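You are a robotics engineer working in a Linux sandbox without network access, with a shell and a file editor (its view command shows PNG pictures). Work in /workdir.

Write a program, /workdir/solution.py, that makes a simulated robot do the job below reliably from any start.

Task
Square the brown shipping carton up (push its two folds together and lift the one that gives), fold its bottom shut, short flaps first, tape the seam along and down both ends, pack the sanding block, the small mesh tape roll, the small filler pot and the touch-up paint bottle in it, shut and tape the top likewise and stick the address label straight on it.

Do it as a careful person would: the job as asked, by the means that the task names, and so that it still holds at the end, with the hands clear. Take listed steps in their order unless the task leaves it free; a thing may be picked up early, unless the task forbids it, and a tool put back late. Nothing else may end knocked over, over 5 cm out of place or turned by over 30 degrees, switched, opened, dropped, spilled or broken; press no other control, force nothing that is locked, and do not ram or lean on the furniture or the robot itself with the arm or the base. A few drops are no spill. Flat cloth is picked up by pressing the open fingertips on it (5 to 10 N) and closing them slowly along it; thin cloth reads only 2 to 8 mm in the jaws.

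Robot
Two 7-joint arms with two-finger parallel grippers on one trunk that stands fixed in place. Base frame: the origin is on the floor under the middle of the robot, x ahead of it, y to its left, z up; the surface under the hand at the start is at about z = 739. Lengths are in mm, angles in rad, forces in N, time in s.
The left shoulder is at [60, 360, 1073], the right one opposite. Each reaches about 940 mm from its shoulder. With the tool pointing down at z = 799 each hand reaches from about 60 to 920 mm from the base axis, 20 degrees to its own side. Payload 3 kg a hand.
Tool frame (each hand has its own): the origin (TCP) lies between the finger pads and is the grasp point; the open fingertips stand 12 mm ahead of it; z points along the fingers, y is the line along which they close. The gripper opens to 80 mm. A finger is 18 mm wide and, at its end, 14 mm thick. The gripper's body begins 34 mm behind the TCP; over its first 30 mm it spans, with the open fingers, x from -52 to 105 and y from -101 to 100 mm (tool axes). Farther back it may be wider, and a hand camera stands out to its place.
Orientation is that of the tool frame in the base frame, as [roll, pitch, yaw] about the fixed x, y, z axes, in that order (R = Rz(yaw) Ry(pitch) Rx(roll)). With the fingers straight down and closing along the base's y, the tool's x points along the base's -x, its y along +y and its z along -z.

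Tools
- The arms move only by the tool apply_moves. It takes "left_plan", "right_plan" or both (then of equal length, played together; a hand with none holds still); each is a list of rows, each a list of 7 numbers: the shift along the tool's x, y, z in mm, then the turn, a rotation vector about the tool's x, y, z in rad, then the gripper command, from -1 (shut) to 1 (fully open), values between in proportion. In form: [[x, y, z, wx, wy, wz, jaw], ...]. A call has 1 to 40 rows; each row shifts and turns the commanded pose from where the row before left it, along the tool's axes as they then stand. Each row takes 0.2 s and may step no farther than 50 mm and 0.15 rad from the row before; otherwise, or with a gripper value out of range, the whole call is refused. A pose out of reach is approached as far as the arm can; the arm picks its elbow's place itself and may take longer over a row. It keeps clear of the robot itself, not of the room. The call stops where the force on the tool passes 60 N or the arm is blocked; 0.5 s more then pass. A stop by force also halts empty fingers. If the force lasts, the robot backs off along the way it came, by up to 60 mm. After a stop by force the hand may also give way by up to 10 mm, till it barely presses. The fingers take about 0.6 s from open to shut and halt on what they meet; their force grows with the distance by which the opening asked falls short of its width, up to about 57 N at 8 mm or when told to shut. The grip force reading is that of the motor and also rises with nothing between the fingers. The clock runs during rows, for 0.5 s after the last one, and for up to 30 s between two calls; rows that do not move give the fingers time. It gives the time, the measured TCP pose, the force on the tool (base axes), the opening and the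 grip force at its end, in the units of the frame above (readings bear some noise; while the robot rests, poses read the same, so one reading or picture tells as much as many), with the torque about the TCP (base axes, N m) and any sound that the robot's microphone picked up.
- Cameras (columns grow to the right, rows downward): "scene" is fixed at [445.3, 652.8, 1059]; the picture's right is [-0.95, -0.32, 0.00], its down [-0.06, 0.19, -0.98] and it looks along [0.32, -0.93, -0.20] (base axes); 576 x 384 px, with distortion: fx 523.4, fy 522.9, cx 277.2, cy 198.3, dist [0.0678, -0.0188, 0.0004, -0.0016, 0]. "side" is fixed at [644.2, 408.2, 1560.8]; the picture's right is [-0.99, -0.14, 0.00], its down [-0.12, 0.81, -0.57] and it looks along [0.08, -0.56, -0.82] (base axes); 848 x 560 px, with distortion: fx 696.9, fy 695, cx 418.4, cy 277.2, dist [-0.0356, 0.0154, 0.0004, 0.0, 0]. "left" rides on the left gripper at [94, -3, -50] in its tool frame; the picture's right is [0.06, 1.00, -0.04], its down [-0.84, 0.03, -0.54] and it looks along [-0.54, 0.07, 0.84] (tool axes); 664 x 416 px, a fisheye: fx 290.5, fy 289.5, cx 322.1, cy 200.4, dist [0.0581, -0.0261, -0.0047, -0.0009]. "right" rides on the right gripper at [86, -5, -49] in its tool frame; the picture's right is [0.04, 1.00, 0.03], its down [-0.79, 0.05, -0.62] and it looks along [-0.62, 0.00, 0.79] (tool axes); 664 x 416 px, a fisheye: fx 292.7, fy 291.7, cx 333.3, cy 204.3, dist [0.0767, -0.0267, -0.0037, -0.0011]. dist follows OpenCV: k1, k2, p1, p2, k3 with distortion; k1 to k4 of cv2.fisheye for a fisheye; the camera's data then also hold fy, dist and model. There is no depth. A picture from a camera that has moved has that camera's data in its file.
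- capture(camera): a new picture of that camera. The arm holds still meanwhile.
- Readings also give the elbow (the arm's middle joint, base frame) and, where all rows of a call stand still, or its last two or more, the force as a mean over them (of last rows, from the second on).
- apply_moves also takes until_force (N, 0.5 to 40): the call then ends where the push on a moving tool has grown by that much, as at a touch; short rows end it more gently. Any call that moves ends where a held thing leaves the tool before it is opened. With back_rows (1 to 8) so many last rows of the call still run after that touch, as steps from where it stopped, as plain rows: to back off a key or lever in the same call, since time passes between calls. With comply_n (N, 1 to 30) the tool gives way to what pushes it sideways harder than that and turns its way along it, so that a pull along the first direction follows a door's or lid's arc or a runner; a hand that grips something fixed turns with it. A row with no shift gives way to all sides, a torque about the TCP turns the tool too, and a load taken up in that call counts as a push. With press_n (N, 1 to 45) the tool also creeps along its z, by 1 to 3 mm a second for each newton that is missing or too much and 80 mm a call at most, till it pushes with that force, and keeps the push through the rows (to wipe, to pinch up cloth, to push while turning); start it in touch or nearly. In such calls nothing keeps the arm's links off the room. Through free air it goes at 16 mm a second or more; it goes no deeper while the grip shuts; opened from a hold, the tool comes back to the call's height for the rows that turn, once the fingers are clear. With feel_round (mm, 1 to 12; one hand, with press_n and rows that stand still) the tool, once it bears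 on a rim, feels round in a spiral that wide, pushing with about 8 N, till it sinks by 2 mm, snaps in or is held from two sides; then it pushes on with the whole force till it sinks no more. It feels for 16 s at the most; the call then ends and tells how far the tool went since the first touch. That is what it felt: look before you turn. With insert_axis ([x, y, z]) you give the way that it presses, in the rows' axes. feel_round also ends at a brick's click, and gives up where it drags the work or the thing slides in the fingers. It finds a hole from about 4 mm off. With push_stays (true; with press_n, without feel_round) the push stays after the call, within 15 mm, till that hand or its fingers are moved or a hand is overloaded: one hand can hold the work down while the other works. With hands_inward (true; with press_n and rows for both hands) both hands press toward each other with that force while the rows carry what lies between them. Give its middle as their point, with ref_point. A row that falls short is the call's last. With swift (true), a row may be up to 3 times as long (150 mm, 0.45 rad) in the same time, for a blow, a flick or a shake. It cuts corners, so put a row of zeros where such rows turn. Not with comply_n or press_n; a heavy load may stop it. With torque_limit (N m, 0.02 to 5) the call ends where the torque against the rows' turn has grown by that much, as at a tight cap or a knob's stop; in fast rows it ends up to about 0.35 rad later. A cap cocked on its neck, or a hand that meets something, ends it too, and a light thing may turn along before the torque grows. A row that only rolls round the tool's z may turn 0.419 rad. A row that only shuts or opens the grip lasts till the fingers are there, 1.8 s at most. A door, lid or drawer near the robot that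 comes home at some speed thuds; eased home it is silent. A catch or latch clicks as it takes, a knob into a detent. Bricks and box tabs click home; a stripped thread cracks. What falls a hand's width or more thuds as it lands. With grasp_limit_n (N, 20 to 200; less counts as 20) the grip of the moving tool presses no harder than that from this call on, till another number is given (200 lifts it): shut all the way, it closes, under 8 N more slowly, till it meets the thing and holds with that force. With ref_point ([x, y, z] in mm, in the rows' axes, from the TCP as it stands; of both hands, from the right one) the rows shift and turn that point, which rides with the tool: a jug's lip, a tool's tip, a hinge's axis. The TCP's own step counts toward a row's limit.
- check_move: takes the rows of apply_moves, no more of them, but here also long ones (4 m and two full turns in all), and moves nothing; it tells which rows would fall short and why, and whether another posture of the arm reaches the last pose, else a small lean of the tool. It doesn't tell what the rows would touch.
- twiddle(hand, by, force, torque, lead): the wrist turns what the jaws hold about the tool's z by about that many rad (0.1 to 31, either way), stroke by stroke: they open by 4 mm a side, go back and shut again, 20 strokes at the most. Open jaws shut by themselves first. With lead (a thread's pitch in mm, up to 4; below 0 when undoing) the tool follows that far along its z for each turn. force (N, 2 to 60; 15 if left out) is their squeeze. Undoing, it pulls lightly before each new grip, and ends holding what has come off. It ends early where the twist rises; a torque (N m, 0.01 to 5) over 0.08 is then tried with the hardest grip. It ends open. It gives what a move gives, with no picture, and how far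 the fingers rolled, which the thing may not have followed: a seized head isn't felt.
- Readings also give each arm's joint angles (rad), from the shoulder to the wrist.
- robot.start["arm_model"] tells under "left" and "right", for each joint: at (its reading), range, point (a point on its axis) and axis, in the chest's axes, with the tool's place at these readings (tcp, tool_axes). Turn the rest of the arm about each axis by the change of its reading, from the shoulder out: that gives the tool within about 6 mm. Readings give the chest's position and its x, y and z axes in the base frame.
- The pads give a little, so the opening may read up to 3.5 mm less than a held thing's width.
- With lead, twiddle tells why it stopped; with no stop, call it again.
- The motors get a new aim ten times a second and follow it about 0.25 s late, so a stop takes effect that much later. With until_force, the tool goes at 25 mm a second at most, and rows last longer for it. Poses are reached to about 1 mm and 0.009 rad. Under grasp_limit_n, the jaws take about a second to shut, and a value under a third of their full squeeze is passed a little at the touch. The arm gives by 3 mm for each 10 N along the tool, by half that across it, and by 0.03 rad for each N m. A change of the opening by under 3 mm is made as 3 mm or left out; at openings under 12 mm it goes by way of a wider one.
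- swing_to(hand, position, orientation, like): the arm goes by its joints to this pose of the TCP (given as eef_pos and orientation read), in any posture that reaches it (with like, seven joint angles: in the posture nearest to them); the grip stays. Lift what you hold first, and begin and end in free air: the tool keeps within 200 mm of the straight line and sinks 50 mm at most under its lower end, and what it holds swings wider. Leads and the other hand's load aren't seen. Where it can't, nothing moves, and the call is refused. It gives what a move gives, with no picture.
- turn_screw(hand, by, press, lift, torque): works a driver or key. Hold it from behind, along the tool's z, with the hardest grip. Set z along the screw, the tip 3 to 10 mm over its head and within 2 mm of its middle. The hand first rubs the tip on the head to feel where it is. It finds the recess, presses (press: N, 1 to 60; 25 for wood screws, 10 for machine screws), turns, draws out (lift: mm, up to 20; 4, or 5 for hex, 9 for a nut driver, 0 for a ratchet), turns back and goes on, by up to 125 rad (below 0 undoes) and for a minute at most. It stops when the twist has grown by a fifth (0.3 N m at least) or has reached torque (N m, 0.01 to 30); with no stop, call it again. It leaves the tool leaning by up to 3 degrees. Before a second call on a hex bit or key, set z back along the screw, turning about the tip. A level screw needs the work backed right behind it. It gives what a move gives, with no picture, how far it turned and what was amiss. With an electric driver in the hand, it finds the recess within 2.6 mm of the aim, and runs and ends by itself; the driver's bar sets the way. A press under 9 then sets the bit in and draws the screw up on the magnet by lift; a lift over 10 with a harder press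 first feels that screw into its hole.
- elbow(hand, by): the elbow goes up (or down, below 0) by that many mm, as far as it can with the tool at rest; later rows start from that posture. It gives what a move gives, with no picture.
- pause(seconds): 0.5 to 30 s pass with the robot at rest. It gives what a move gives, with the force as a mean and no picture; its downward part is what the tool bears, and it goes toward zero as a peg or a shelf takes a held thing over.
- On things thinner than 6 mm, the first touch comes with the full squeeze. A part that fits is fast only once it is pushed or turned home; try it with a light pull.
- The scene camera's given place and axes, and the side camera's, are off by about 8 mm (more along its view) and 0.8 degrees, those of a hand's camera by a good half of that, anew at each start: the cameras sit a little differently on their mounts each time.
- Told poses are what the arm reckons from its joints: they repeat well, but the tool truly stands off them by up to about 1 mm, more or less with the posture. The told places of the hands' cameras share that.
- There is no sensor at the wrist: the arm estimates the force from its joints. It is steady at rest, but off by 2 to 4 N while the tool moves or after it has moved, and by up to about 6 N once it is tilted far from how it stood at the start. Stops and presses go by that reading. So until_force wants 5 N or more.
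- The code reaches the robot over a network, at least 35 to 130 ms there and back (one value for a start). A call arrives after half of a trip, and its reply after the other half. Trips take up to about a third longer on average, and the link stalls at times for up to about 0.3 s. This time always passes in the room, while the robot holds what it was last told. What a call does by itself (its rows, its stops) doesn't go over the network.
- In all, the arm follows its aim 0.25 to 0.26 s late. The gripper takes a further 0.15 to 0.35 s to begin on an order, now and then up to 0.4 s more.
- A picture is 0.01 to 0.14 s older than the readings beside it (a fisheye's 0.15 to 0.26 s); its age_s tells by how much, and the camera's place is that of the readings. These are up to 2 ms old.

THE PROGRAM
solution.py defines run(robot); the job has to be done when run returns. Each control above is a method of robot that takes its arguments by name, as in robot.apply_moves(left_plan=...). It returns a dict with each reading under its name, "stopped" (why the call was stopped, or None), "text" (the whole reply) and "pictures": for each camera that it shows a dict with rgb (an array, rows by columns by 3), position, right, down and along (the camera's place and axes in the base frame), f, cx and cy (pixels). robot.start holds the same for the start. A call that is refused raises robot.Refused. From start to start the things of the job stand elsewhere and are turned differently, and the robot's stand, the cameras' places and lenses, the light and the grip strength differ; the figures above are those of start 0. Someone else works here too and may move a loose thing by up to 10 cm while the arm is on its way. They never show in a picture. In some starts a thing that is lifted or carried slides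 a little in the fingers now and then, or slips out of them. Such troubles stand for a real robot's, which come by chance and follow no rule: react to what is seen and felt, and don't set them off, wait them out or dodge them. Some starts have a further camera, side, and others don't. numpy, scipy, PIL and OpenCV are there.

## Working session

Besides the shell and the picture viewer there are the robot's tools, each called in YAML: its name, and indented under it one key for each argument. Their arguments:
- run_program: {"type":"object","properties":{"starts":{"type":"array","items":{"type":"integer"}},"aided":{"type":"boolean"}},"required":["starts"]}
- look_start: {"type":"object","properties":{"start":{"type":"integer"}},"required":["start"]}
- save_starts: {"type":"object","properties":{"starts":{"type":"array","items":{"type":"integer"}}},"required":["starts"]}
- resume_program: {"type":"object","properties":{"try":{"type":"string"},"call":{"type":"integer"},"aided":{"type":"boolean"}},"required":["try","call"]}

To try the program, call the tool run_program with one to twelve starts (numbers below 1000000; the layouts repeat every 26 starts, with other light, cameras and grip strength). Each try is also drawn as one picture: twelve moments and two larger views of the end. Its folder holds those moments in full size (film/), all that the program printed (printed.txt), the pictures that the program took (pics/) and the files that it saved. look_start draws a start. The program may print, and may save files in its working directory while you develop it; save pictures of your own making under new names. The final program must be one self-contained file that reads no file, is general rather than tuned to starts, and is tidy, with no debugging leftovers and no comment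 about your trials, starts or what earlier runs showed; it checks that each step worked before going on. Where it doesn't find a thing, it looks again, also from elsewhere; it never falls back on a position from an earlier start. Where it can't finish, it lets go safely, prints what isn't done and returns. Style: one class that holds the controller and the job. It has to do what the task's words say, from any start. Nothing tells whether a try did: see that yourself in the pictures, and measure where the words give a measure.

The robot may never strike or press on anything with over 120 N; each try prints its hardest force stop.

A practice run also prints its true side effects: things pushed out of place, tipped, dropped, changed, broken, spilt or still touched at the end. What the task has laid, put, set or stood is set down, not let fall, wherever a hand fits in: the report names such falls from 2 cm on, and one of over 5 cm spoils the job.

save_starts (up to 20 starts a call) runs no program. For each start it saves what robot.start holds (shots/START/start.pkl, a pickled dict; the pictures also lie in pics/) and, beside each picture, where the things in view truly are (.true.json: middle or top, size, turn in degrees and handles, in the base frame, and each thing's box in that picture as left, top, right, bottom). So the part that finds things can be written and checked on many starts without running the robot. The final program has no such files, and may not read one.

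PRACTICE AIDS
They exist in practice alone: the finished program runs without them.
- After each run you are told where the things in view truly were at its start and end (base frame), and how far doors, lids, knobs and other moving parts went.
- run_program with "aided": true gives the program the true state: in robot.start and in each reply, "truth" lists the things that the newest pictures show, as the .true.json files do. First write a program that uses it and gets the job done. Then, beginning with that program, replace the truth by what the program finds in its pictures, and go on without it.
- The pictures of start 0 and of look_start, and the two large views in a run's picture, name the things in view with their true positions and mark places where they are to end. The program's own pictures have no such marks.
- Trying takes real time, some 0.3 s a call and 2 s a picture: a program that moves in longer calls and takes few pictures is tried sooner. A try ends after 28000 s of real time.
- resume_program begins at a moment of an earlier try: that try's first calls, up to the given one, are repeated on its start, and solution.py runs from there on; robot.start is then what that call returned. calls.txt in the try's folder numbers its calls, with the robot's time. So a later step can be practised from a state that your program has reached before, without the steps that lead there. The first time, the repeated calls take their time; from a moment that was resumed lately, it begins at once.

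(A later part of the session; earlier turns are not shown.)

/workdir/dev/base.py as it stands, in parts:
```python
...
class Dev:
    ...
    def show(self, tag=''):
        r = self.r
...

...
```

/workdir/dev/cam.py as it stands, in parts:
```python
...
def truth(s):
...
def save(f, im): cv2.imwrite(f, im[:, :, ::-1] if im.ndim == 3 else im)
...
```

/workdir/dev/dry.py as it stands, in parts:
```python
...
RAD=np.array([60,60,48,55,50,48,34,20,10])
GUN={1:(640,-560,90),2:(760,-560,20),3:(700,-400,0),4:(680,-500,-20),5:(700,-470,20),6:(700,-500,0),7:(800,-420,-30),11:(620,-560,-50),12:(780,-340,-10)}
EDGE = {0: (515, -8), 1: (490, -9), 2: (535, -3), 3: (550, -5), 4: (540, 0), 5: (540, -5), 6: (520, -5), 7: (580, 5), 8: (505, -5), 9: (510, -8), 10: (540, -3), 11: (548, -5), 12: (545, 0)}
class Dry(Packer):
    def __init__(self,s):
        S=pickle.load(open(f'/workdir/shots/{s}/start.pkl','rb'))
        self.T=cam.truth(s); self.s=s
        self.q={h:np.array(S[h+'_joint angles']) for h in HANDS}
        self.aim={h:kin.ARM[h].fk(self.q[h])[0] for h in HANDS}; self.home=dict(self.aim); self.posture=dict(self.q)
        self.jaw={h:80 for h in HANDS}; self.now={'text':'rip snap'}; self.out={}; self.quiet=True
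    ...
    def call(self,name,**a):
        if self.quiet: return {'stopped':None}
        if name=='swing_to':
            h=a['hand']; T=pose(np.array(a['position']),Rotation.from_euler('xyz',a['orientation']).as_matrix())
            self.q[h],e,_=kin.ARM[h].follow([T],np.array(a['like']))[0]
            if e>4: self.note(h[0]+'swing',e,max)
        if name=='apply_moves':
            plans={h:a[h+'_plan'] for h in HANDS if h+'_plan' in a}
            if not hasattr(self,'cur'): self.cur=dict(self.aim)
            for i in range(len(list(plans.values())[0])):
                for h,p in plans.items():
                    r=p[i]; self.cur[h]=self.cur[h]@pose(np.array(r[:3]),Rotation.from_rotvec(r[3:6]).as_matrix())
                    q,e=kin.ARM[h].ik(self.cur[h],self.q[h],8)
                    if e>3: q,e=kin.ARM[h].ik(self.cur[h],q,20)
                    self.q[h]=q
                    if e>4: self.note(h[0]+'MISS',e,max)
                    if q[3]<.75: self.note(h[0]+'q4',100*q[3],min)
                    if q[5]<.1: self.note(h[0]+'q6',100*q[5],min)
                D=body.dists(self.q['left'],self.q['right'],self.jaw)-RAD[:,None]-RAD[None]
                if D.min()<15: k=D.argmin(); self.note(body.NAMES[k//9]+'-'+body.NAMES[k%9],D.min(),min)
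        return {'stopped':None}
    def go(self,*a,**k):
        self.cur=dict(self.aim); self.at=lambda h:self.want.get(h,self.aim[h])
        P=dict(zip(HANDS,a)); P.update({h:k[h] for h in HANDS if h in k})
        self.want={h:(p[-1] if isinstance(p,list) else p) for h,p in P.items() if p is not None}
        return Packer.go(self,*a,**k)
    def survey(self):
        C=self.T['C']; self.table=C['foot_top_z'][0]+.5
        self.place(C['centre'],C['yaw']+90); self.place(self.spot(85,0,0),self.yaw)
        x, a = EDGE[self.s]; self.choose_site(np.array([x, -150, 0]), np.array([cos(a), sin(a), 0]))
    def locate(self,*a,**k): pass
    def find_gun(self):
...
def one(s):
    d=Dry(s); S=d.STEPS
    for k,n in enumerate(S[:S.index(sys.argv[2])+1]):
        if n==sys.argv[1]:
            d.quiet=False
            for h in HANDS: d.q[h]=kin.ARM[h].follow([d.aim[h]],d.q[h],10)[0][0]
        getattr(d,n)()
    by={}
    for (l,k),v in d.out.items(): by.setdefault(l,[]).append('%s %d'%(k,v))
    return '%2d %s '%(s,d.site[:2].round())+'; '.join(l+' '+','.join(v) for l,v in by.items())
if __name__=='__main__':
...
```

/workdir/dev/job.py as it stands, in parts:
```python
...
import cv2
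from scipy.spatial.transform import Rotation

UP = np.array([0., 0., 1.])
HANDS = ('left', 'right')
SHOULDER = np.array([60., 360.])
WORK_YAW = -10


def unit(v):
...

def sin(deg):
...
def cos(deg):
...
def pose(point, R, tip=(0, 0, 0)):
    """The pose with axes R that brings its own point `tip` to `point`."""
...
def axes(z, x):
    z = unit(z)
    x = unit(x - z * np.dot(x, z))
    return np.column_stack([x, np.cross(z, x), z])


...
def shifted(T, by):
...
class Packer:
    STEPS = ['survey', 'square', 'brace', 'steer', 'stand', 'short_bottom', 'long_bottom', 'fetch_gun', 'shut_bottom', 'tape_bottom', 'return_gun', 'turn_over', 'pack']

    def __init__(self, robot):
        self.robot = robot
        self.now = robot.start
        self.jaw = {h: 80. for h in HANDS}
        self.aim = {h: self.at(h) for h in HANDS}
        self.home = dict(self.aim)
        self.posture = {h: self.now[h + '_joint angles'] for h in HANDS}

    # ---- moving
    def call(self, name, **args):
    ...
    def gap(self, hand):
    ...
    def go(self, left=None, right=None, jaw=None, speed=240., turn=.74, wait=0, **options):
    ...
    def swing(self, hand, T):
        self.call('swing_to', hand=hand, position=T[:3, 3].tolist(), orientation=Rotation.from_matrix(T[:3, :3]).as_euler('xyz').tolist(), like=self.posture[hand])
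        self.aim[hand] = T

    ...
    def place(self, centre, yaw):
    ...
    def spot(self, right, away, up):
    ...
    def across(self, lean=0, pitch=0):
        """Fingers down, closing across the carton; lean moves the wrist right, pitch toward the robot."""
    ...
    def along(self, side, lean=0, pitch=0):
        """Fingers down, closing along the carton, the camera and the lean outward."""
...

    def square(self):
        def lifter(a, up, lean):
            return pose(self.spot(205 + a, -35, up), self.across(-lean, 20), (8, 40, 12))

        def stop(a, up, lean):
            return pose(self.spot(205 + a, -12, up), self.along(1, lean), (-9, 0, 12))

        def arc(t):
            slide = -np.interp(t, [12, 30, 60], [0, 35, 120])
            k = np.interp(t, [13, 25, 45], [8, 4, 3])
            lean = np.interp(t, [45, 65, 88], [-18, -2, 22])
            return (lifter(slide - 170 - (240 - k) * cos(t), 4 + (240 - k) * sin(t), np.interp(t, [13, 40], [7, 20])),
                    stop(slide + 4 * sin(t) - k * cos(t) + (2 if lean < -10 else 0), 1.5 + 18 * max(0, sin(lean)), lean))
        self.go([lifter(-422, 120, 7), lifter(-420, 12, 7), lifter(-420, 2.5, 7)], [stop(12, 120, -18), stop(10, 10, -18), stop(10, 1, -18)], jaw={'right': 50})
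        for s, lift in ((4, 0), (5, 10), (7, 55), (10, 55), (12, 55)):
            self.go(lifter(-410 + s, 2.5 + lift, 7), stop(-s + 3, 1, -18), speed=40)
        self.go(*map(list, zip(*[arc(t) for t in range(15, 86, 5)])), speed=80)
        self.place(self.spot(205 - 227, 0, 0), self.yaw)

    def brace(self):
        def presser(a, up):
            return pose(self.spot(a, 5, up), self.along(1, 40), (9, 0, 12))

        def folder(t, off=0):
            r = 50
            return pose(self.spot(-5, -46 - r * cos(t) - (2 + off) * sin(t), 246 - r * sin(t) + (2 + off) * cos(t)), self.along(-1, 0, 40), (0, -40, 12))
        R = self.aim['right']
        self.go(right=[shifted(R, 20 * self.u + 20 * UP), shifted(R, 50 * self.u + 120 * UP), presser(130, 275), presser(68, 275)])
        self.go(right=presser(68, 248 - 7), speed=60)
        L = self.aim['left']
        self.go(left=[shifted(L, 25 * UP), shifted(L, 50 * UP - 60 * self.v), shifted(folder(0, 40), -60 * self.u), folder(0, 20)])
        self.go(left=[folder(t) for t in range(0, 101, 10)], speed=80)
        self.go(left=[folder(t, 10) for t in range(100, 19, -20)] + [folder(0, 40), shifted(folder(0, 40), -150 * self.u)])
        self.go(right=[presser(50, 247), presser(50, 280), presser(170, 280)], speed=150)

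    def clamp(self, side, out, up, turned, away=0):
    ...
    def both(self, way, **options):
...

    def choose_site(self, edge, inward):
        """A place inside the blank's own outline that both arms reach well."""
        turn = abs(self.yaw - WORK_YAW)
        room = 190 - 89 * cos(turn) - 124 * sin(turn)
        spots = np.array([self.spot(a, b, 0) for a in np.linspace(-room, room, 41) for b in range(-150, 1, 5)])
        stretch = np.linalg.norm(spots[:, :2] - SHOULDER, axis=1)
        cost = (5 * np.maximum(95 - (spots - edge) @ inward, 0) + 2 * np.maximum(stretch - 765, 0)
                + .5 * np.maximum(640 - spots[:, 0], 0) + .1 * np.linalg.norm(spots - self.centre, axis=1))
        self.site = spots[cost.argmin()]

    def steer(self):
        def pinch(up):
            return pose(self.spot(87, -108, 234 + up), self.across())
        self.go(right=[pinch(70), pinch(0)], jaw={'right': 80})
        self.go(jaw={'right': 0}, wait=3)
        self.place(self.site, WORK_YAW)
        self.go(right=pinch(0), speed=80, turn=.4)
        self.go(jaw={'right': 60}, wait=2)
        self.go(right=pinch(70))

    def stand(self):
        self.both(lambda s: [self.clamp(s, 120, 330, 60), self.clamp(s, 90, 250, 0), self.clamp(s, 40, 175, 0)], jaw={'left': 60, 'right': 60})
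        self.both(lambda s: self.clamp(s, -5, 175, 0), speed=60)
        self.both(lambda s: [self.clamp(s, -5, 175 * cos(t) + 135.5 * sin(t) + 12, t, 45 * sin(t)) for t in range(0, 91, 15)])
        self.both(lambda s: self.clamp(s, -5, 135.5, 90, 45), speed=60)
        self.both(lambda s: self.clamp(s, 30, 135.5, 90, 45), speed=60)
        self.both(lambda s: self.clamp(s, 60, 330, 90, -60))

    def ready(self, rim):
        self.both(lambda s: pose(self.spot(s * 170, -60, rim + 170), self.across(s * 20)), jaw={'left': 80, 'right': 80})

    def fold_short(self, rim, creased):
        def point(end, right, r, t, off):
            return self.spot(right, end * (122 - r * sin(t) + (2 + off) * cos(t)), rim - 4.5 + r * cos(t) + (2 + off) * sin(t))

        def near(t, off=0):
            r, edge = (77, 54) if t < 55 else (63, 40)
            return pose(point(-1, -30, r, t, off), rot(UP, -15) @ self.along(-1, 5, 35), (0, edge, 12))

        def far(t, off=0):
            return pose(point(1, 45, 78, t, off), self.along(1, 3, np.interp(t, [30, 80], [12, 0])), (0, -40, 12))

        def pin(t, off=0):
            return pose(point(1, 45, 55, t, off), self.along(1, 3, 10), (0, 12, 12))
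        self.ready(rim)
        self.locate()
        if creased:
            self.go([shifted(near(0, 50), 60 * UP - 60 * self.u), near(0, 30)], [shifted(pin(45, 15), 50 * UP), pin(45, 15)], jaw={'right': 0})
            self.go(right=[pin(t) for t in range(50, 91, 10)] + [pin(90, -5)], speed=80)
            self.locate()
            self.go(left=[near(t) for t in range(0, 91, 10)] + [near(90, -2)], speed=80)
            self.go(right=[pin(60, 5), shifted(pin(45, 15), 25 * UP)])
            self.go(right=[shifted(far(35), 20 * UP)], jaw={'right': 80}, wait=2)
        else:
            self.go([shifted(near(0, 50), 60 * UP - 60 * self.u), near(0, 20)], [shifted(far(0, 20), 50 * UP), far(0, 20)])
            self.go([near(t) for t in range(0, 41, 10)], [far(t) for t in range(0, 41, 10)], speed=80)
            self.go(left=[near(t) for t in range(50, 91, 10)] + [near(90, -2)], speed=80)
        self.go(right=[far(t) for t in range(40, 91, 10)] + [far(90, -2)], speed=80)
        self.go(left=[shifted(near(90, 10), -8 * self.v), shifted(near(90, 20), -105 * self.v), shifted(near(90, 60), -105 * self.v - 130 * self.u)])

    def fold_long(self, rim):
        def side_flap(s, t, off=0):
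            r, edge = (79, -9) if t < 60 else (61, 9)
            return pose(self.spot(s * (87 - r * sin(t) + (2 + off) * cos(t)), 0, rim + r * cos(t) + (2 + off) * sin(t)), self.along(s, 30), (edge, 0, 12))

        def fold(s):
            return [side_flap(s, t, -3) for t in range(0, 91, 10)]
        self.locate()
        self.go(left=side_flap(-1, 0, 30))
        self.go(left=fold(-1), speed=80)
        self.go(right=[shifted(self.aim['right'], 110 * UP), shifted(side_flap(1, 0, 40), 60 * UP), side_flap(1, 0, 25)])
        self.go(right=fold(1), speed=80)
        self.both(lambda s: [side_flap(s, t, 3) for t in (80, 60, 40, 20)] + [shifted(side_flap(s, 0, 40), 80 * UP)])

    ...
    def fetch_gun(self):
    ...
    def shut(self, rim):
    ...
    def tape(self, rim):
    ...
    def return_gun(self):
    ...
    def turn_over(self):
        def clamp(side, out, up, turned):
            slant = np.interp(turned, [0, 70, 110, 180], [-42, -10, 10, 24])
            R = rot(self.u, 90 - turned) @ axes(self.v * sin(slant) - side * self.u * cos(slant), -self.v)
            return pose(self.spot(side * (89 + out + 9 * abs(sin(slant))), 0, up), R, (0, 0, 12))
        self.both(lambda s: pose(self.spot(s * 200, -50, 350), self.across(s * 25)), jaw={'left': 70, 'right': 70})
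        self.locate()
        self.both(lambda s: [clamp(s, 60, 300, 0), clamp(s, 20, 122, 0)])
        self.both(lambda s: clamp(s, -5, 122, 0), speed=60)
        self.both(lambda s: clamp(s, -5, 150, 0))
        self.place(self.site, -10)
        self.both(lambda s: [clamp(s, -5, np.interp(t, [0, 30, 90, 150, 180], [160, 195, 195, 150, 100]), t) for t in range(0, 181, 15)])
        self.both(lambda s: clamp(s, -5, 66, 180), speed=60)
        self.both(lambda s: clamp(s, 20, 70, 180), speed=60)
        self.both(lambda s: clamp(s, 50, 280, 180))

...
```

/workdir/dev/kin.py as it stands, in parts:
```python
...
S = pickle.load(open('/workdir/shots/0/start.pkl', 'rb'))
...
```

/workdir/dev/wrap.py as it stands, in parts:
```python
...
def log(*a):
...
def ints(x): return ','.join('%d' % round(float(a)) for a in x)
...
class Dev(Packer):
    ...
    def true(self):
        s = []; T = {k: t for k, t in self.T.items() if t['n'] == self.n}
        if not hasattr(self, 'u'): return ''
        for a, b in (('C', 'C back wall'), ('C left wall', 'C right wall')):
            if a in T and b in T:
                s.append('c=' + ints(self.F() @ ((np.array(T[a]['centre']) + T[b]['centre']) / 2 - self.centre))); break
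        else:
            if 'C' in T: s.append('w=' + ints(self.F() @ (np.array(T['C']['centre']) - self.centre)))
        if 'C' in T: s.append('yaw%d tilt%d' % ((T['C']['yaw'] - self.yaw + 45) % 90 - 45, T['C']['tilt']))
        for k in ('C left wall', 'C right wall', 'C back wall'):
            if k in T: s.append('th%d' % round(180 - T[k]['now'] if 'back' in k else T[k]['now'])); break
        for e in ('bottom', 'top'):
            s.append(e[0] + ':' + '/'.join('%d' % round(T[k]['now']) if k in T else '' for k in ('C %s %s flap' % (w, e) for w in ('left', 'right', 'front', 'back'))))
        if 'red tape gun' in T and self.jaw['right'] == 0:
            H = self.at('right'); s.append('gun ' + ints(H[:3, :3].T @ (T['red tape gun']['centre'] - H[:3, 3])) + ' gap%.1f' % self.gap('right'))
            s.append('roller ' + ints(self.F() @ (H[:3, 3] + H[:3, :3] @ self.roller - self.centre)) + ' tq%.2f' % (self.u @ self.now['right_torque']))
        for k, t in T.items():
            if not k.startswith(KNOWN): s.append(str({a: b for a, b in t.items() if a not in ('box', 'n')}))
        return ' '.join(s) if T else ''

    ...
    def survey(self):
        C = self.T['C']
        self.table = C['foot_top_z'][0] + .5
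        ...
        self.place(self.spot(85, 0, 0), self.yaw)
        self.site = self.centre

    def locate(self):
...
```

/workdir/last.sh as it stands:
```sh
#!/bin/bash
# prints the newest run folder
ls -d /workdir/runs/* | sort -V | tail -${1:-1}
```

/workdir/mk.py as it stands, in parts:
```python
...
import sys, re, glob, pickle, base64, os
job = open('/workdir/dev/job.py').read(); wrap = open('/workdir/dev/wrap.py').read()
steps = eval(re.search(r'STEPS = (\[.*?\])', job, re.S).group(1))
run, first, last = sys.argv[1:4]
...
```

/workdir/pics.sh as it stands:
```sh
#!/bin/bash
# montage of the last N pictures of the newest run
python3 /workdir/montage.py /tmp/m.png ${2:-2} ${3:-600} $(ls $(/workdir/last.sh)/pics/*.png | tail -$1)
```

View /tmp/m.png

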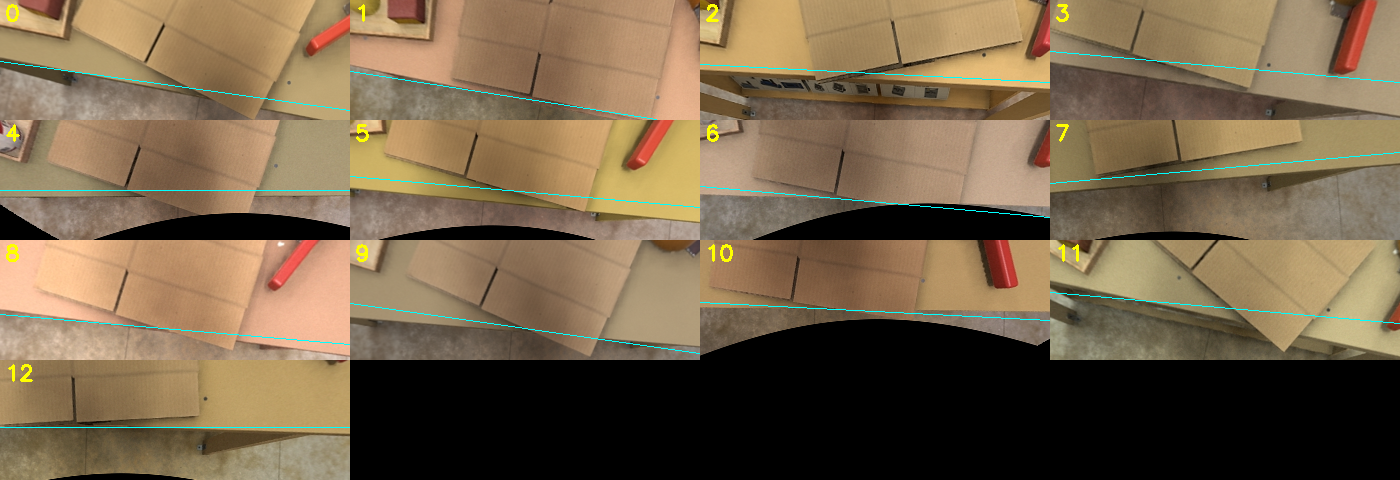

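```bash
cd /workdir && python3 - <<'E'
s=open('dev/job.py').read()
s=s.replace("2 * np.maximum(stretch - 765, 0)","np.maximum(2 * (stretch - 768), .5 * (768 - stretch))").replace("+ .5 * np.maximum(640 - spots[:, 0], 0)","+ .5 * abs(645 - spots[:, 0])")
s=s.replace("[folder(0, 40), shifted(folder(0, 40), -150 * self.u)])","[folder(0, 40), self.aside(-1, 186)])")
s=s.replace('''    def ready(self, rim):
        self.both(lambda s: pose(self.spot(s * 170, -60, rim + 170), self.across(s * 20)), jaw={'left': 80, 'right': 80})
''','''    def aside(self, side, rim):
        return pose(self.site + [-70, -side * 200, rim + 150], axes(-UP, [-1, 0, 0]))

    def ready(self, rim):
        self.both(lambda s: self.aside(s, rim), jaw={'left': 80, 'right': 80})
''')
s=s.replace("    z = unit(z)\n    x = unit(x - z","    z = unit(z)\n    x = unit(np.asarray(x) - z")
s=s.replace("self.clamp(s, 120, 330, 60), self.clamp(s, 90, 250, 0)","self.clamp(s, 90, 300, 90), self.clamp(s, 70, 220, 0)")
s=s.replace("self.along(1, 3, 10), (0, 12, 12)","self.along(1, 5), (0, 12, 12)")
s=s.replace("(77, 54) if t < 55","(77, 54) if t < 60").replace("self.along(-1, 5, 35)","self.along(-1, 5, 30)")
s=s.replace("shifted(near(90, 20), -105 * self.v), shifted(near(90, 60), -105 * self.v - 130 * self.u)])","shifted(near(90, 30), -70 * self.v), pose(self.spot(-70, -160, rim + 125), self.along(-1, 10))])")
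s=s.replace("        self.go(left=side_flap(-1, 0, 30))","        self.go(left=[shifted(side_flap(-1, 0, 50), 40 * UP - 100 * self.v), side_flap(-1, 0, 30)])")
s=s.replace("self.both(lambda s: pose(self.spot(s * 200, -50, 350), self.across(s * 25)), jaw={'left': 70, 'right': 70})","self.ready(186)")
s=s.replace("self.place(self.site, -10)","self.place(self.site, WORK_YAW)")
s=s.replace("[-42, -10, 10, 24]","[-45, -10, 10, 24]").replace("122, 0)","108, 0)").replace("66, 180)","80, 180)").replace("70, 180)","84, 180)").replace("[160, 195, 195, 150, 100]","[140, 180, 180, 160, 110]").replace("clamp(s, -5, 150, 0))\n        self.place","clamp(s, -5, 135, 0))\n        self.place")
s=s.replace("'turn_over', 'pack']","'turn_over', 'pack', 'short_top', 'long_top', 'fetch_again', 'shut_top', 'tape_top', 'return_again', 'label']")
s+='''
    def short_top(self):
        self.fold_short(TOP, False)

    def long_top(self):
        self.fold_long(TOP)

    def shut_top(self):
        self.shut(TOP)

    def tape_top(self):
        self.tape(TOP)

    def fetch_again(self):
        self.fetch_gun()

    def return_again(self):
        self.return_gun()

    def pack(self):
        pass
'''
s=s.replace("WORK_YAW = -10","WORK_YAW = -10\nTOP = 103")
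open('dev/job.py','w').write(s)
E
export OMP_NUM_THREADS=1; python3 dev/dry.py square return_again | cut -c1-250
```

```text
 0 [ 634. -148.] stand:206 rq6 5; stand:207 rq6 4; tape:310 rMISS 27; fold_short:241 lq6 6; fold_short:242 lq6 9; fold_short:243 lq6 5; fold_short:245 lq6 4
 1 [ 606. -180.] fold_short:234 l7-fore -12; fold_short:235 l7-fore -51; fold_short:237 l7-fore -51; fold_short:244 l7-fore 1; fold_short:245 l7-fore -36,l6-fore -28,palm-wrist -30; fold_long:255 palm-wrist -11; fold_long:256 l7-wrist -11,wrist-wrist
 2 [ 631. -212.] fold_short:245 palm-wrist 4; tape:310 rMISS 10
 3 [ 649. -133.] steer:197 palm-palm -14; fold_short:241 lq6 4; fold_short:242 lq6 6; fold_short:243 lq6 2; fold_short:245 lq6 0
 4 [ 641. -141.] fold_short:234 l7-fore -4; fold_short:235 l7-fore -30; fold_short:237 l7-fore -27,l6-fore -22,lq6 9; fold_short:244 l7-fore 10; fold_short:245 l7-fore -12,l6-fore -15,palm-wrist -31,lq6 2; fold_long:255 palm-wrist -8; fold_long:256 l
 5 [ 646. -135.] fold_short:237 lq6 8; fold_short:245 lq6 1; fold_short:241 lq6 3; fold_short:242 lq6 6; fold_short:243 lq6 2
 6 [ 644. -139.] fold_short:237 lq6 9; fold_short:241 lq6 4; fold_short:242 lq6 7; fold_short:243 lq6 3; fold_short:245 lq6 2
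 7 [ 672. -102.] fold_short:237 lq6 5; fold_short:245 lq6 -10; fold_short:241 lq6 -2; fold_short:242 lq6 -1; fold_short:243 lq6 -4
 8 [ 647. -136.] fold_short:234 l7-fore -1; fold_short:235 l7-fore -25; fold_short:237 l6-fore -23,l7-fore -6,lq6 9; fold_short:244 l7-fore 11; fold_short:245 l7-fore -10,lq6 1,l6-fore -13,palm-wrist -31; fold_long:255 palm-wrist -7; fold_long:256 l7
 9 [ 645. -138.] stand:206 rq6 8; stand:207 rq6 9; fold_short:237 lq6 8; fold_short:245 lq6 1; fold_short:241 lq6 3; fold_short:242 lq6 6; fold_short:243 lq6 2
10 [ 649. -131.] square:155 lq6 7; square:157 lq6 7; steer:197 palm-palm 8; fold_short:237 lq6 8; fold_short:245 lq6 0; fold_short:241 lq6 3; fold_short:242 lq6 5; fold_short:243 lq6 1
11 [ 643. -141.] square:155 lq4 64; square:157 lq4 68; square:158 lq4 73,rq6 5; brace:169 rq6 7; fold_short:234 l7-fore -3; fold_short:235 l7-fore -29; fold_short:237 l6-fore -26,l7-fore -8,lq6 9; fold_short:244 l7-fore 9; fold_short:245 l7-fore -13,
12 [ 649. -108.] square:155 lq6 -2; square:157 lq6 -2; square:158 lq6 8; steer:197 palm-palm -9; fold_short:237 lq6 6; fold_short:245 lq6 -2; fold_short:241 lq6 1; fold_short:242 lq6 3; fold_short:243 lq6 -1
```

```bash
cd /workdir && python3 - <<'E'
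import sys; sys.path.insert(0,'dev')
import cam, dry
s=open('dev/job.py').read()
s=s.replace("[-70, -side * 200, rim + 150]","[-70, -side * 220 + 30, rim + 150]")
s=s.replace('''jaw={'left': 80, 'right': 80})

    def fold_short''','''jaw={'left': 80, 'right': 80})
        for hand in HANDS:
            q = self.now[hand + '_joint angles']
            if abs(q[2]) > .45 or abs(q[4]) > 1:
                self.swing(hand, self.aim[hand])

    def fold_short''')
s=s.replace('''        self.call('swing_to', hand=hand, position=T[:3, 3].tolist(), orientation=Rotation.from_matrix(T[:3, :3]).as_euler('xyz').tolist(), like=self.posture[hand])
''','''        model = self.model[hand]
        away = T[:2, 3] - model['point'][0][:2]
        like = [float(np.arctan2(away[1], away[0]) * np.sign(model['axis'][0][2])), .2, 0, 2, 0, 1, 0]
        self.call('swing_to', hand=hand, position=T[:3, 3].tolist(), orientation=Rotation.from_matrix(T[:3, :3]).as_euler('xyz').tolist(), like=like)
''')
s=s.replace("        self.posture = {h: self.now[h + '_joint angles'] for h in HANDS}\n","        self.model = robot.start.get('arm_model')\n")
open('dev/job.py','w').write(s)
s=open('dev/dry.py').read()
s=s.replace("self.posture=dict(self.q)","self.model=S['arm_model']").replace("        return Packer.go(self,*a,**k)","        r=Packer.go(self,*a,**k); self.now.update({h+'_joint angles':self.q[h] for h in HANDS}); return r")
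open('dev/dry.py','w').write(s)
s=open('dev/wrap.py').read()
tab=[(*cam.truth(k)['C']['centre'][:2],*dry.EDGE[k]) for k in range(13)]
s=s.replace("        self.site = self.centre\n","        _, _, x, a = min(%r, key=lambda e: np.hypot(e[0] - C['centre'][0], e[1] - C['centre'][1]))\n        self.choose_site(np.array([x, -150, 0]), np.array([cos(a), sin(a), 0]))\n"%tab)
s=s.replace("s.append('gun ' + ints(H[:3, :3].T @ (T['red tape gun']['centre'] - H[:3, 3])) + ' gap%.1f' % self.gap('right'))","s.append('gun ' + ints(H[:3, :3].T @ (T['red tape gun']['centre'] - H[:3, 3])))").replace(" + ' tq%.2f' % (self.u @ self.now['right_torque']))",")")
s=s.replace("s.append('yaw%d tilt%d' % ((T['C']['yaw'] - self.yaw + 45) % 90 - 45, T['C']['tilt']))","s.append('y%d' % ((T['C']['yaw'] - self.yaw + 45) % 90 - 45) + (' tilt%d' % T['C']['tilt']) * (T['C']['tilt'] != 90))")
open('dev/wrap.py','w').write(s)
E
cat > show.sh <<'E'
#!/bin/bash
# show.sh [N newest runs] [pattern to start at] : logs, and film strips to /tmp/m.png
DS=$(/workdir/last.sh ${1:-1})
for D in $DS; do echo "## $(basename $D)"; sed -n "/${2:-.}/,\$p" $D/log.txt | cut -c1-210 | sed 's/  */ /g; s/\[heard: rip[, rip]*\]/rip/g'; done
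python3 - $DS <<'P'
import sys
from PIL import Image
ims=[Image.open(d+'/film.png').crop((0,0,1280,600)) for d in sys.argv[1:]]
M=Image.new('RGB',(1280,600*len(ims)))
for i,m in enumerate(ims): M.paste(m,(0,600*i))
M.save('/tmp/m.png')
P
E
export OMP_NUM_THREADS=1; sed -i 's/if q\[5\]<.1:/if q[5]<-.1:/' dev/dry.py; python3 dev/dry.py square return_again | cut -c1-200; ./mk.py - survey turn_over
```

```text
 0 [ 634. -148.] fold_short:252 palm-wrist 13; tape:317 rMISS 25
 1 [ 606. -180.] fold_short:252 palm-wrist 7; tape:311 rMISS 11; tape:316 rMISS 32; tape:317 rMISS 104
 2 [ 631. -212.] fold_short:252 palm-wrist 4; tape:317 rMISS 10
 3 [ 649. -133.] 
 4 [ 641. -141.] tape:317 rMISS 7
 5 [ 646. -135.] 
 6 [ 644. -139.] 
 7 [ 672. -102.] fold_short:252 lq6 -10
 8 [ 647. -136.] 
 9 [ 645. -138.] 
10 [ 649. -131.] 
11 [ 643. -141.] square:158 lq4 64; square:160 lq4 68; square:161 lq4 73; tape:317 rMISS 5
12 [ 649. -108.] 
```

run_program:
  starts: [11,2]
  aided: true

```text
start 11: the program ran to its end; ended at 3 s after 1 calls; force stops 0; side effects: owner paint is still touched; picture: runs/032_start11/film.png
truly, at the start (base frame, mm): brown shipping carton middle [745.0, -183.0, 748.0], turned -131.0 degrees; sanding block middle [701.0, 80.0, 764.0], turned 71.0 degrees; brown shipping carton inside top [711.0, -154.0, 835.0], turned -131.0 degrees; small mesh tape roll middle [849.0, 84.0, 775.0], turned 29.0 degrees; small filler pot middle [739.0, 137.0, 778.0], turned -75.0 degrees; touch-up paint bottle middle [822.0, 8.0, 785.0], turned 43.0 degrees; address label middle [867.0, -390.0, 821.0], turned -104.0 degrees; brown shipping carton back bottom flap middle [563.0, -250.0, 758.0], turned to 0.0 degrees (shut 90.0, open 0.0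); brown shipping carton right bottom flap middle [542.0, -279.0, 751.0], turned to -0.0 degrees (shut 90.0, open 0.0); brown shipping carton back wall middle [633.0, -311.0, 758.0], turned to 178.0 degrees (shut 90.0, open 0.0); touch-up goods board middle [777.0, 78.0, 752.0], turned -122.0 degrees; brown shipping carton front bottom flap middle [674.0, -121.0, 748.0], turned to 0.0 degrees (shut 90.0, open 0.0); brown shipping carton back top flap middle [704.0, -373.0, 758.0], turned to 0.0 degrees (shut 90.0, open 0.0); brown shipping carton left bottom flap middle [700.0, -97.0, 755.0], turned to 0.0 degrees (shut 90.0, open 0.0); brown shipping carton left wall middle [768.0, -157.0, 755.0], turned to 2.0 degrees (shut 90.0, open 0.0)
truly, at the end (base frame, mm): brown shipping carton middle [745.0, -183.0, 748.0], turned -131.0 degrees; sanding block middle [701.0, 80.0, 764.0], turned 71.0 degrees; brown shipping carton inside top [711.0, -154.0, 835.0], turned -131.0 degrees; small mesh tape roll middle [849.0, 84.0, 775.0], turned 29.0 degrees; small filler pot middle [739.0, 137.0, 778.0], turned -75.0 degrees; touch-up paint bottle middle [825.0, 6.0, 786.0], turned 44.0 degrees; address label middle [867.0, -390.0, 821.0], turned -104.0 degrees; brown shipping carton left wall middle [768.0, -157.0, 755.0], turned to 2.0 degrees (shut 90.0, open 0.0); brown shipping carton left bottom flap middle [700.0, -97.0, 755.0], turned to 0.0 degrees (shut 90.0, open 0.0); brown shipping carton right wall middle [610.0, -338.0, 751.0], turned to 2.0 degrees (shut 90.0, open 0.0); brown shipping carton front bottom flap middle [674.0, -121.0, 748.0], turned to 0.0 degrees (shut 90.0, open 0.0); brown shipping carton right bottom flap middle [542.0, -279.0, 751.0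], turned to -0.0 degrees (shut 90.0, open 0.0); brown shipping carton back wall middle [633.0, -311.0, 758.0], turned to 178.0 degrees (shut 90.0, open 0.0); brown shipping carton left top flap middle [836.0, -216.0, 755.0], turned to 0.0 degrees (shut 90.0, open 0.0); brown shipping carton right top flap middle [678.0, -397.0, 751.0], turned to -0.0 degrees (shut 90.0, open 0.0); brown shipping carton back bottom flap middle [563.0, -250.0, 758.0], turned to 0.0 degrees (shut 90.0, open 0.0)
truly, parts that move: brown shipping carton back bottom flap turns from 90 (shut) to 0 (open) degrees: 0 at the start, 0 to 0 on the way, 0 at the end; brown shipping carton right bottom flap turns from 90 (shut) to 0 (open) degrees: -0 at the start, -0 to -0 on the way, -0 at the end; brown shipping carton back wall turns from 90 (shut) to 0 (open) degrees: 178 at the start, 178 to 178 on the way, 178 at the end; brown shipping carton front bottom flap turns from 90 (shut) to 0 (open) degrees: 0 at the start, 0 to 0 on the way, 0 at the end; brown shipping carton back top flap turns from 90 (shut) to 0 (open) degrees: 0 at the start, 0 to 0 on the way, 0 at the end; brown shipping carton left bottom flap turns from 90 (shut) to 0 (open) degrees: 0 at the start, 0 to 0 on the way, 0 at the end; brown shipping carton left wall turns from 90 (shut) to 0 (open) degrees: 2 at the start, 2 to 2 on the way, 2 at the end; brown shipping carton left top flap turns from 90 (shut) to 0 (open) degrees: 0 at the start, 0 to 0 on the way, 0 at the end

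start 2: the program ran to its end; ended at 12 s after 7 calls; force stops 1, the hardest at 60 N; side effects: owner carton is still touched; owner carton back is still touched; owner carton left is still touched; picture: runs/032_start2/film.png
truly, at the start (base frame, mm): brown shipping carton middle [666.0, -182.0, 732.0], turned -79.0 degrees; sanding block middle [699.0, 124.0, 749.0], turned -88.0 degrees; brown shipping carton inside top [622.0, -190.0, 819.0], turned -79.0 degrees; small mesh tape roll middle [834.0, 180.0, 761.0], turned -145.0 degrees; small filler pot middle [705.0, 226.0, 762.0], turned -14.0 degrees; touch-up paint bottle middle [836.0, 87.0, 768.0], turned 152.0 degrees; address label middle [892.0, -353.0, 806.0], turned -107.0 degrees; brown shipping carton front bottom flap middle [574.0, -199.0, 732.0], turned to 0.0 degrees (shut 90.0, open 0.0); brown shipping carton left bottom flap middle [571.0, -164.0, 739.0], turned to 0.0 degrees (shut 90.0, open 0.0); brown shipping carton back bottom flap middle [605.0, -366.0, 742.0], turned to 0.0 degrees (shut 90.0, open 0.0); brown shipping carton right bottom flap middle [616.0, -400.0, 735.0], turned to -0.0 degrees (shut 90.0, open 0.0); brown shipping carton left wall middle [659.0, -147.0, 739.0], turned to 2.0 degrees (shut 90.0, open 0.0); brown shipping carton back wall middle [698.0, -349.0, 742.0], turned to 178.0 degrees (shut 90.0, open 0.0); brown shipping carton right wall middle [704.0, -383.0, 735.0], turned to 2.0 degrees (shut 90.0, open 0.0); brown shipping carton left top flap middle [747.0, -130.0, 739.0], turned to 0.0 degrees (shut 90.0, open 0.0); brown shipping carton front top flap middle [758.0, -164.0, 732.0], turned to 0.0 degrees (shut 90.0, open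 0.0)
truly, at the end (base frame, mm): brown shipping carton middle [661.0, -160.0, 797.0], turned -79.0 degrees; sanding block middle [699.0, 124.0, 749.0], turned -88.0 degrees; brown shipping carton inside top [626.0, -211.0, 873.0], turned -79.0 degrees; small mesh tape roll middle [834.0, 180.0, 761.0], turned -145.0 degrees; small filler pot middle [705.0, 226.0, 762.0], turned -14.0 degrees; touch-up paint bottle middle [836.0, 87.0, 768.0], turned 152.0 degrees; address label middle [892.0, -353.0, 806.0], turned -107.0 degrees; brown shipping carton left wall middle [658.0, -143.0, 858.0], turned to 28.2 degrees (shut 90.0, open 0.0); brown shipping carton left bottom flap middle [570.0, -160.0, 858.0], turned to 0.0 degrees (shut 90.0, open 0.0); brown shipping carton right wall middle [698.0, -347.0, 735.0], turned to 28.2 degrees (shut 90.0, open 0.0); red tape gun middle [704.0, -545.0, 760.0], turned -19.0 degrees; brown shipping carton back wall middle [694.0, -329.0, 796.0], turned to 151.8 degrees (shut 90.0, open 0.0); brown shipping carton right bottom flap middle [609.0, -364.0, 735.0], turned to 0.2 degrees (shut 90.0, open 0.0); brown shipping carton front bottom flap middle [569.0, -178.0, 797.0], turned to 0.0 degrees (shut 90.0, open 0.0); brown shipping carton left top flap middle [746.0, -125.0, 858.0], turned to 0.0 degrees (shut 90.0, open 0.0); brown shipping carton right top flap middle [786.0, -330.0, 735.0], turned to 0.2 degrees (shut 90.0, open 0.0)
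truly, parts that move: brown shipping carton front bottom flap turns from 90 (shut) to 0 (open) degrees: 0 at the start, 0 to 0 on the way, 0 at the end; brown shipping carton left bottom flap turns from 90 (shut) to 0 (open) degrees: 0 at the start, 0 to 0 on the way, 0 at the end; brown shipping carton back bottom flap turns from 90 (shut) to 0 (open) degrees: 0 at the start, 0 to 0 on the way, 0 at the end; brown shipping carton right bottom flap turns from 90 (shut) to 0 (open) degrees: -0 at the start, -0 to 0.2 on the way, 0.2 at the end; brown shipping carton left wall turns from 90 (shut) to 0 (open) degrees: 2 at the start, 2 to 28.2 on the way, 28.2 at the end; brown shipping carton back wall turns from 90 (shut) to 0 (open) degrees: 178 at the start, 151.8 to 178 on the way, 151.8 at the end; brown shipping carton right wall turns from 90 (shut) to 0 (open) degrees: 2 at the start, 2 to 28.2 on the way, 28.2 at the end; brown shipping carton left top flap turns from 90 (shut) to 0 (open) degrees: 0 at the start, 0 to 0 on the way, 0 at the end
```

```bash
cd /workdir; ./show.sh 2
```

```text
## 032_start2
== survey t=0
== square t=0
1 square:158 L 0,0,2 R -2,2,3 | c=0,0,6 y0 tilt0 th2 b:0/0/0/ t:0//0/ 
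2 square:160 L -8,-2,2 R 7,1,1 | c=0,-1,6 y0 tilt0 th2 b:0/0/0/ t:0//0/ 
3 square:160 L -9,1,0 R 8,2,0 | c=0,-1,10 y0 tilt1 th2 b:0/0/0/ t:0//0/ 
4 square:160 L -10,0,1 R 7,1,0 | c=0,-1,33 y0 tilt8 th2 b:0/0/0/ t:0//0/ 
5 square:160 L -12,0,2 R 8,1,0 | c=0,-1,32 y0 tilt13 th14 b:0/0/0/0 t:0/// 
6 square:160 L -18,0,3 R 14,1,0 | c=0,-1,34 y-1 tilt13 th15 b:0/0/0/0 t:0/// 
7 square:161 L -3,0,2 R 2,0,5 | c=-21,-1,65 y0 tilt30 th28 b:0/0/0/0 t:0/// MISS left -102,1,-115 0.08 q [ 0.6 0.6 0. 1.8 -0.4 0.3 1.3] MISS right 73,0,0 0.64 q [-0. 0.8 -0.1 1.8 -0.6 0.5 -1.4]
 left joints allow a turn about the tool's z of: [5.411, -1.745] right joints allow a turn about the tool's z of: [4.189, -2.443] stops so far: 1, the hardest at 60 N stopped in row 10 (right hand): the fo
TROUBLE strict
## 032_start11
== survey t=0
== square t=0
1 square:158 L 3,-2,33 R 0,0,-1 | c=0,0,6 y0 tilt0 th2 b:0/0/0/0 t:0//0/0 MISS left -2,6,25 0.10 q [ 0.5 1.4 0.2 0.7 -0.1 0.7 -0.2]
 left joints allow a turn about the tool's z of: [3.491, -2.443] right joints allow a turn about the tool's z of: [3.665, -3.491] 
TROUBLE strict
```

```bash
cd /workdir && tail -3 runs/032_start2/log.txt | cut -c150-700; python3 - <<'E'
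from PIL import Image
M=Image.new('RGB',(1280,800))
for i,d in enumerate(('032_start2','032_start11')): M.paste(Image.open(f'/workdir/runs/{d}/film.png').crop((0,600,1280,1000)),(0,400*i))
M.save('/tmp/m.png')
E
sed -n 2,11p runs/014_start8/log.txt | cut -c1-120
```

```text
ight 73,0,0 0.64 q [-0.   0.8 -0.1  1.8 -0.6  0.5 -1.4]
1, the hardest at 60 N stopped in row 10 (right hand): the force on the tool passed its limit at 60 N (the readings are from after the stop); the commanded pose is now the measured one stopped in row 10 (right hand): the force on the tool passed its limit  [stopped in row 10 (right hand): the force on the tool passed its limit at 60 N (the readings are from after the stop); the command]

== square t=0
1 square:154 L 1,-1,-1 R 0,0,2 | c=0,0,6 yaw0 tilt0 th2 b:0//0/0 t:0//0/0  
2 square:156 L -8,0,0 R 9,1,0 | c=0,0,6 yaw0 tilt0 th2 b:0//0/0 t:0//0/0  
3 square:156 L -9,0,-3 R 11,0,2 | c=0,0,12 yaw0 tilt1 th2 b:0//0/0 t:0//0/0  
4 square:156 L -9,0,-1 R 15,0,4 | c=0,0,34 yaw0 tilt8 th2 b:0//0/0 t:0//0/0  
5 square:156 L -14,0,0 R 20,0,4 | c=0,0,34 yaw-1 tilt8 th2 b:0//0/0 t:0//0/0  
6 square:156 L -15,0,0 R 22,-1,7 | c=0,0,34 yaw0 tilt10 th8 b:0//0/0 t:0//0/0  
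7 square:157 L -3,-2,5 R 0,-3,-3 | c=-22,0,124 yaw-1 tilt90 th90 b:0//0/0 t:0//0/0  
== brace t=14
8 brace:168 L 0,-2,7 R 1,0,-3 | c=1,0,124 yaw13 tilt90 th90 b:0//0/0 t:0//0/0  
```

View /tmp/m.png

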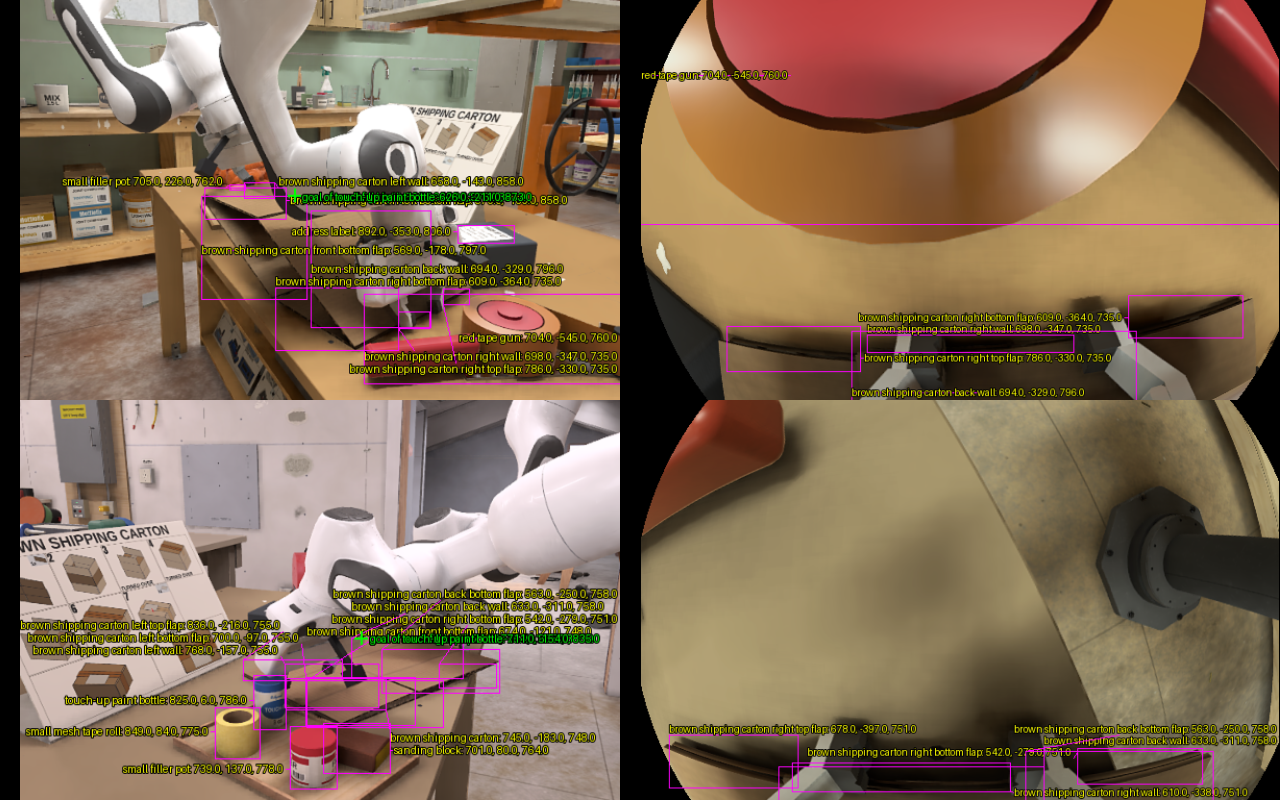

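```bash
cd /workdir
python3 - <<'E'
s=open('dev/job.py').read()
s=s.replace("['survey', 'square',","['survey', 'make_room', 'square',")
s=s.replace('''    def square(self):
''','''    def gun_outline(self):
        """Discs (place, radius) that cover the lying tape gun."""
        middle, nose = self.gun
        discs = [(x, -17, 12) for x in range(-140, -20, 20)] + [(37, 9, 54), (100, -30, 25), (142, -50, 13), (132, -25, 8)]
        return [(middle + x * nose + y * np.cross(UP, nose), r) for x, y, r in discs]

    def make_room(self):
        """Slides the blank to where both hands get at its folds, if they don't where it lies."""
        right, away, hook = np.meshgrid(np.arange(-20, 61, 5), np.arange(-100, 1, 5), np.arange(-40, 41, 5))

        def crowding(discs, us, vs, margin):
            total = 0
            for place, r in discs:
                a, b = (place - self.centre) @ self.u - right, (place - self.centre) @ self.v - away
                total = total + np.maximum(margin + r - np.hypot(a - np.clip(a, *us), b - np.clip(b, *vs)), 0)
            return total
        middle = self.centre + right[..., None] * self.u + away[..., None] * self.v
        wrist = middle - 200 * self.u + (hook[..., None] - 72) * self.v
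        tall = [(g.place, g.width / 2) for name, g in self.goods.items() if name != 'block']
        cost = (crowding(tall, (-280, -200), (hook - 45, hook + 15), 8) + crowding(self.gun_outline(), (0, 205), (-136, 136), 5)
                + crowding(self.gun_outline(), (200, 232), (hook / 3 - 42, hook / 3 + 42), 5) + .5 * np.maximum(-.4 * away - right, 0)
                + np.maximum(np.linalg.norm(wrist[..., :2] - SHOULDER, axis=-1) - 765, 0) + 2 * np.maximum(85 - (middle - self.edge) @ self.inward, 0)
                + .05 * np.hypot(right, away) + 2 * (np.hypot(right, away) > 0) + .02 * abs(hook + 15))
        right, away, self.hook = (float(a.flat[cost.argmin()]) for a in (right, away, hook))
        self.choose_site()
        if right or away:
            def finger(a, b, up):
                return pose(self.spot(a, b, up), self.across(), (0, 0, 12))
            self.go(right=[finger(0, 0, 100), finger(0, 0, 25)], jaw={'right': 80})
            self.go(right=[finger(0, 0, 8), finger(right, away, 8), finger(right, away, 25)], speed=50)
            self.go(right=finger(100, 0, 200))
            self.find_blank()

    def square(self):
''')
s=s.replace("def choose_site(self, edge, inward):","def choose_site(self):").replace("(spots - edge) @ inward","(spots - self.edge) @ self.inward")
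s=s.replace("self.spot(205 + a, -35, up)","self.spot(205 + a, self.hook, up)").replace("self.spot(205 + a, -12, up)","self.spot(205 + a, self.hook / 3, up)")
s=s.replace("[12, 30, 60], [0, 35, 120]","[15, 25, 40], [0, 55, 120]").replace("[45, 65, 88], [-18, -2, 22]","[15, 35, 45, 68], [-18, -6, 3, 22]")
s=s.replace("lifter(-422, 120, 7), lifter(-420, 12, 7), lifter(-420, 2.5, 7)","lifter(-410, 120, 7), lifter(-417, 15, 7), lifter(-417, 2.5, 7)")
s=s.replace("from scipy.spatial","from types import SimpleNamespace as Thing\nfrom scipy.spatial")
open('dev/job.py','w').write(s)
common='''
        self.edge, self.inward = np.array([x, -150, 0]), np.array([cos(a), sin(a), 0])
        self.find_goods()
        self.gun = self.find_gun()

    def find_goods(self):
        self.goods = {}
        for n, k in (('block', 'sanding block'), ('roll', 'small mesh tape roll'), ('pot', 'small filler pot'), ('bottle', 'touch-up paint bottle')):
            t = self.T[k]
            self.goods[n] = Thing(place=np.array([*t['centre'][:2], t['foot_top_z'][1]]), width=t['size'][0], height=t['size'][2], yaw=t['yaw'])
'''
s=open('dev/dry.py').read()
s=s.replace("; self.choose_site(np.array([x, -150, 0]), np.array([cos(a), sin(a), 0]))",common+"    def find_blank(self): self.moved=self.aim['right'][:3,3]*0+self.last-self.centre; self.place(self.last,self.yaw)\n")
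s=s.replace("        r=Packer.go(self,*a,**k);","        self.last=self.aim['right'][:3,3]; r=Packer.go(self,*a,**k);").replace("(s,d.site[:2].round())","(s,(*d.site[:2].round().tolist(),d.hook,*getattr(d,'moved',np.zeros(2))[:2].round().tolist()))")
s=s.replace("1:(640,-560,90),2:(760,-560,20)","1:(560,-600,60),2:(704,-545,-19)").replace("4:(680,-500,-20)","4:(800,-500,25)").replace("7:(800,-420,-30),11:(620,-560,-50)","7:(790,-480,70),11:(650,-580,-35)")
open('dev/dry.py','w').write(s)
s=open('dev/wrap.py').read()
s=s.replace("        self.choose_site(np.array([x, -150, 0]), np.array([cos(a), sin(a), 0]))\n","        self.go(right=pose(self.spot(300, 0, 300), self.across()))"+common+'''
    def find_blank(self):
        C = self.T['C']
        self.place(C['centre'], C['yaw'] + 90)
        self.place(self.spot(85, 0, 0), self.yaw)
''')
open('dev/wrap.py','w').write(s)
E
export OMP_NUM_THREADS=1; python3 dev/dry.py make_room stand | cut -c1-200; ./mk.py - survey turn_over
```

```text
 0 (634.0, -148.0, -15.0, -22.0, 0.0) 
 1 (606.0, -180.0, -15.0, 3.0, 15.0) 
 2 (631.0, -212.0, -15.0, 0.0, 0.0) 
 3 (649.0, -133.0, 35.0, 0.0, 0.0) 
 4 (641.0, -141.0, -15.0, 0.0, 0.0) 
 5 (646.0, -135.0, 0.0, 0.0, 0.0) 
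 6 (644.0, -139.0, 40.0, 0.0, 0.0) 
 7 (672.0, -102.0, -15.0, 0.0, 0.0) 
 8 (647.0, -136.0, -35.0, -43.0, -3.0) 
 9 (645.0, -138.0, -15.0, -11.0, -1.0) 
10 (649.0, -131.0, -15.0, 0.0, 0.0) 
11 (643.0, -141.0, -35.0, -34.0, -17.0) 
12 (649.0, -108.0, -15.0, 0.0, 0.0) 
```

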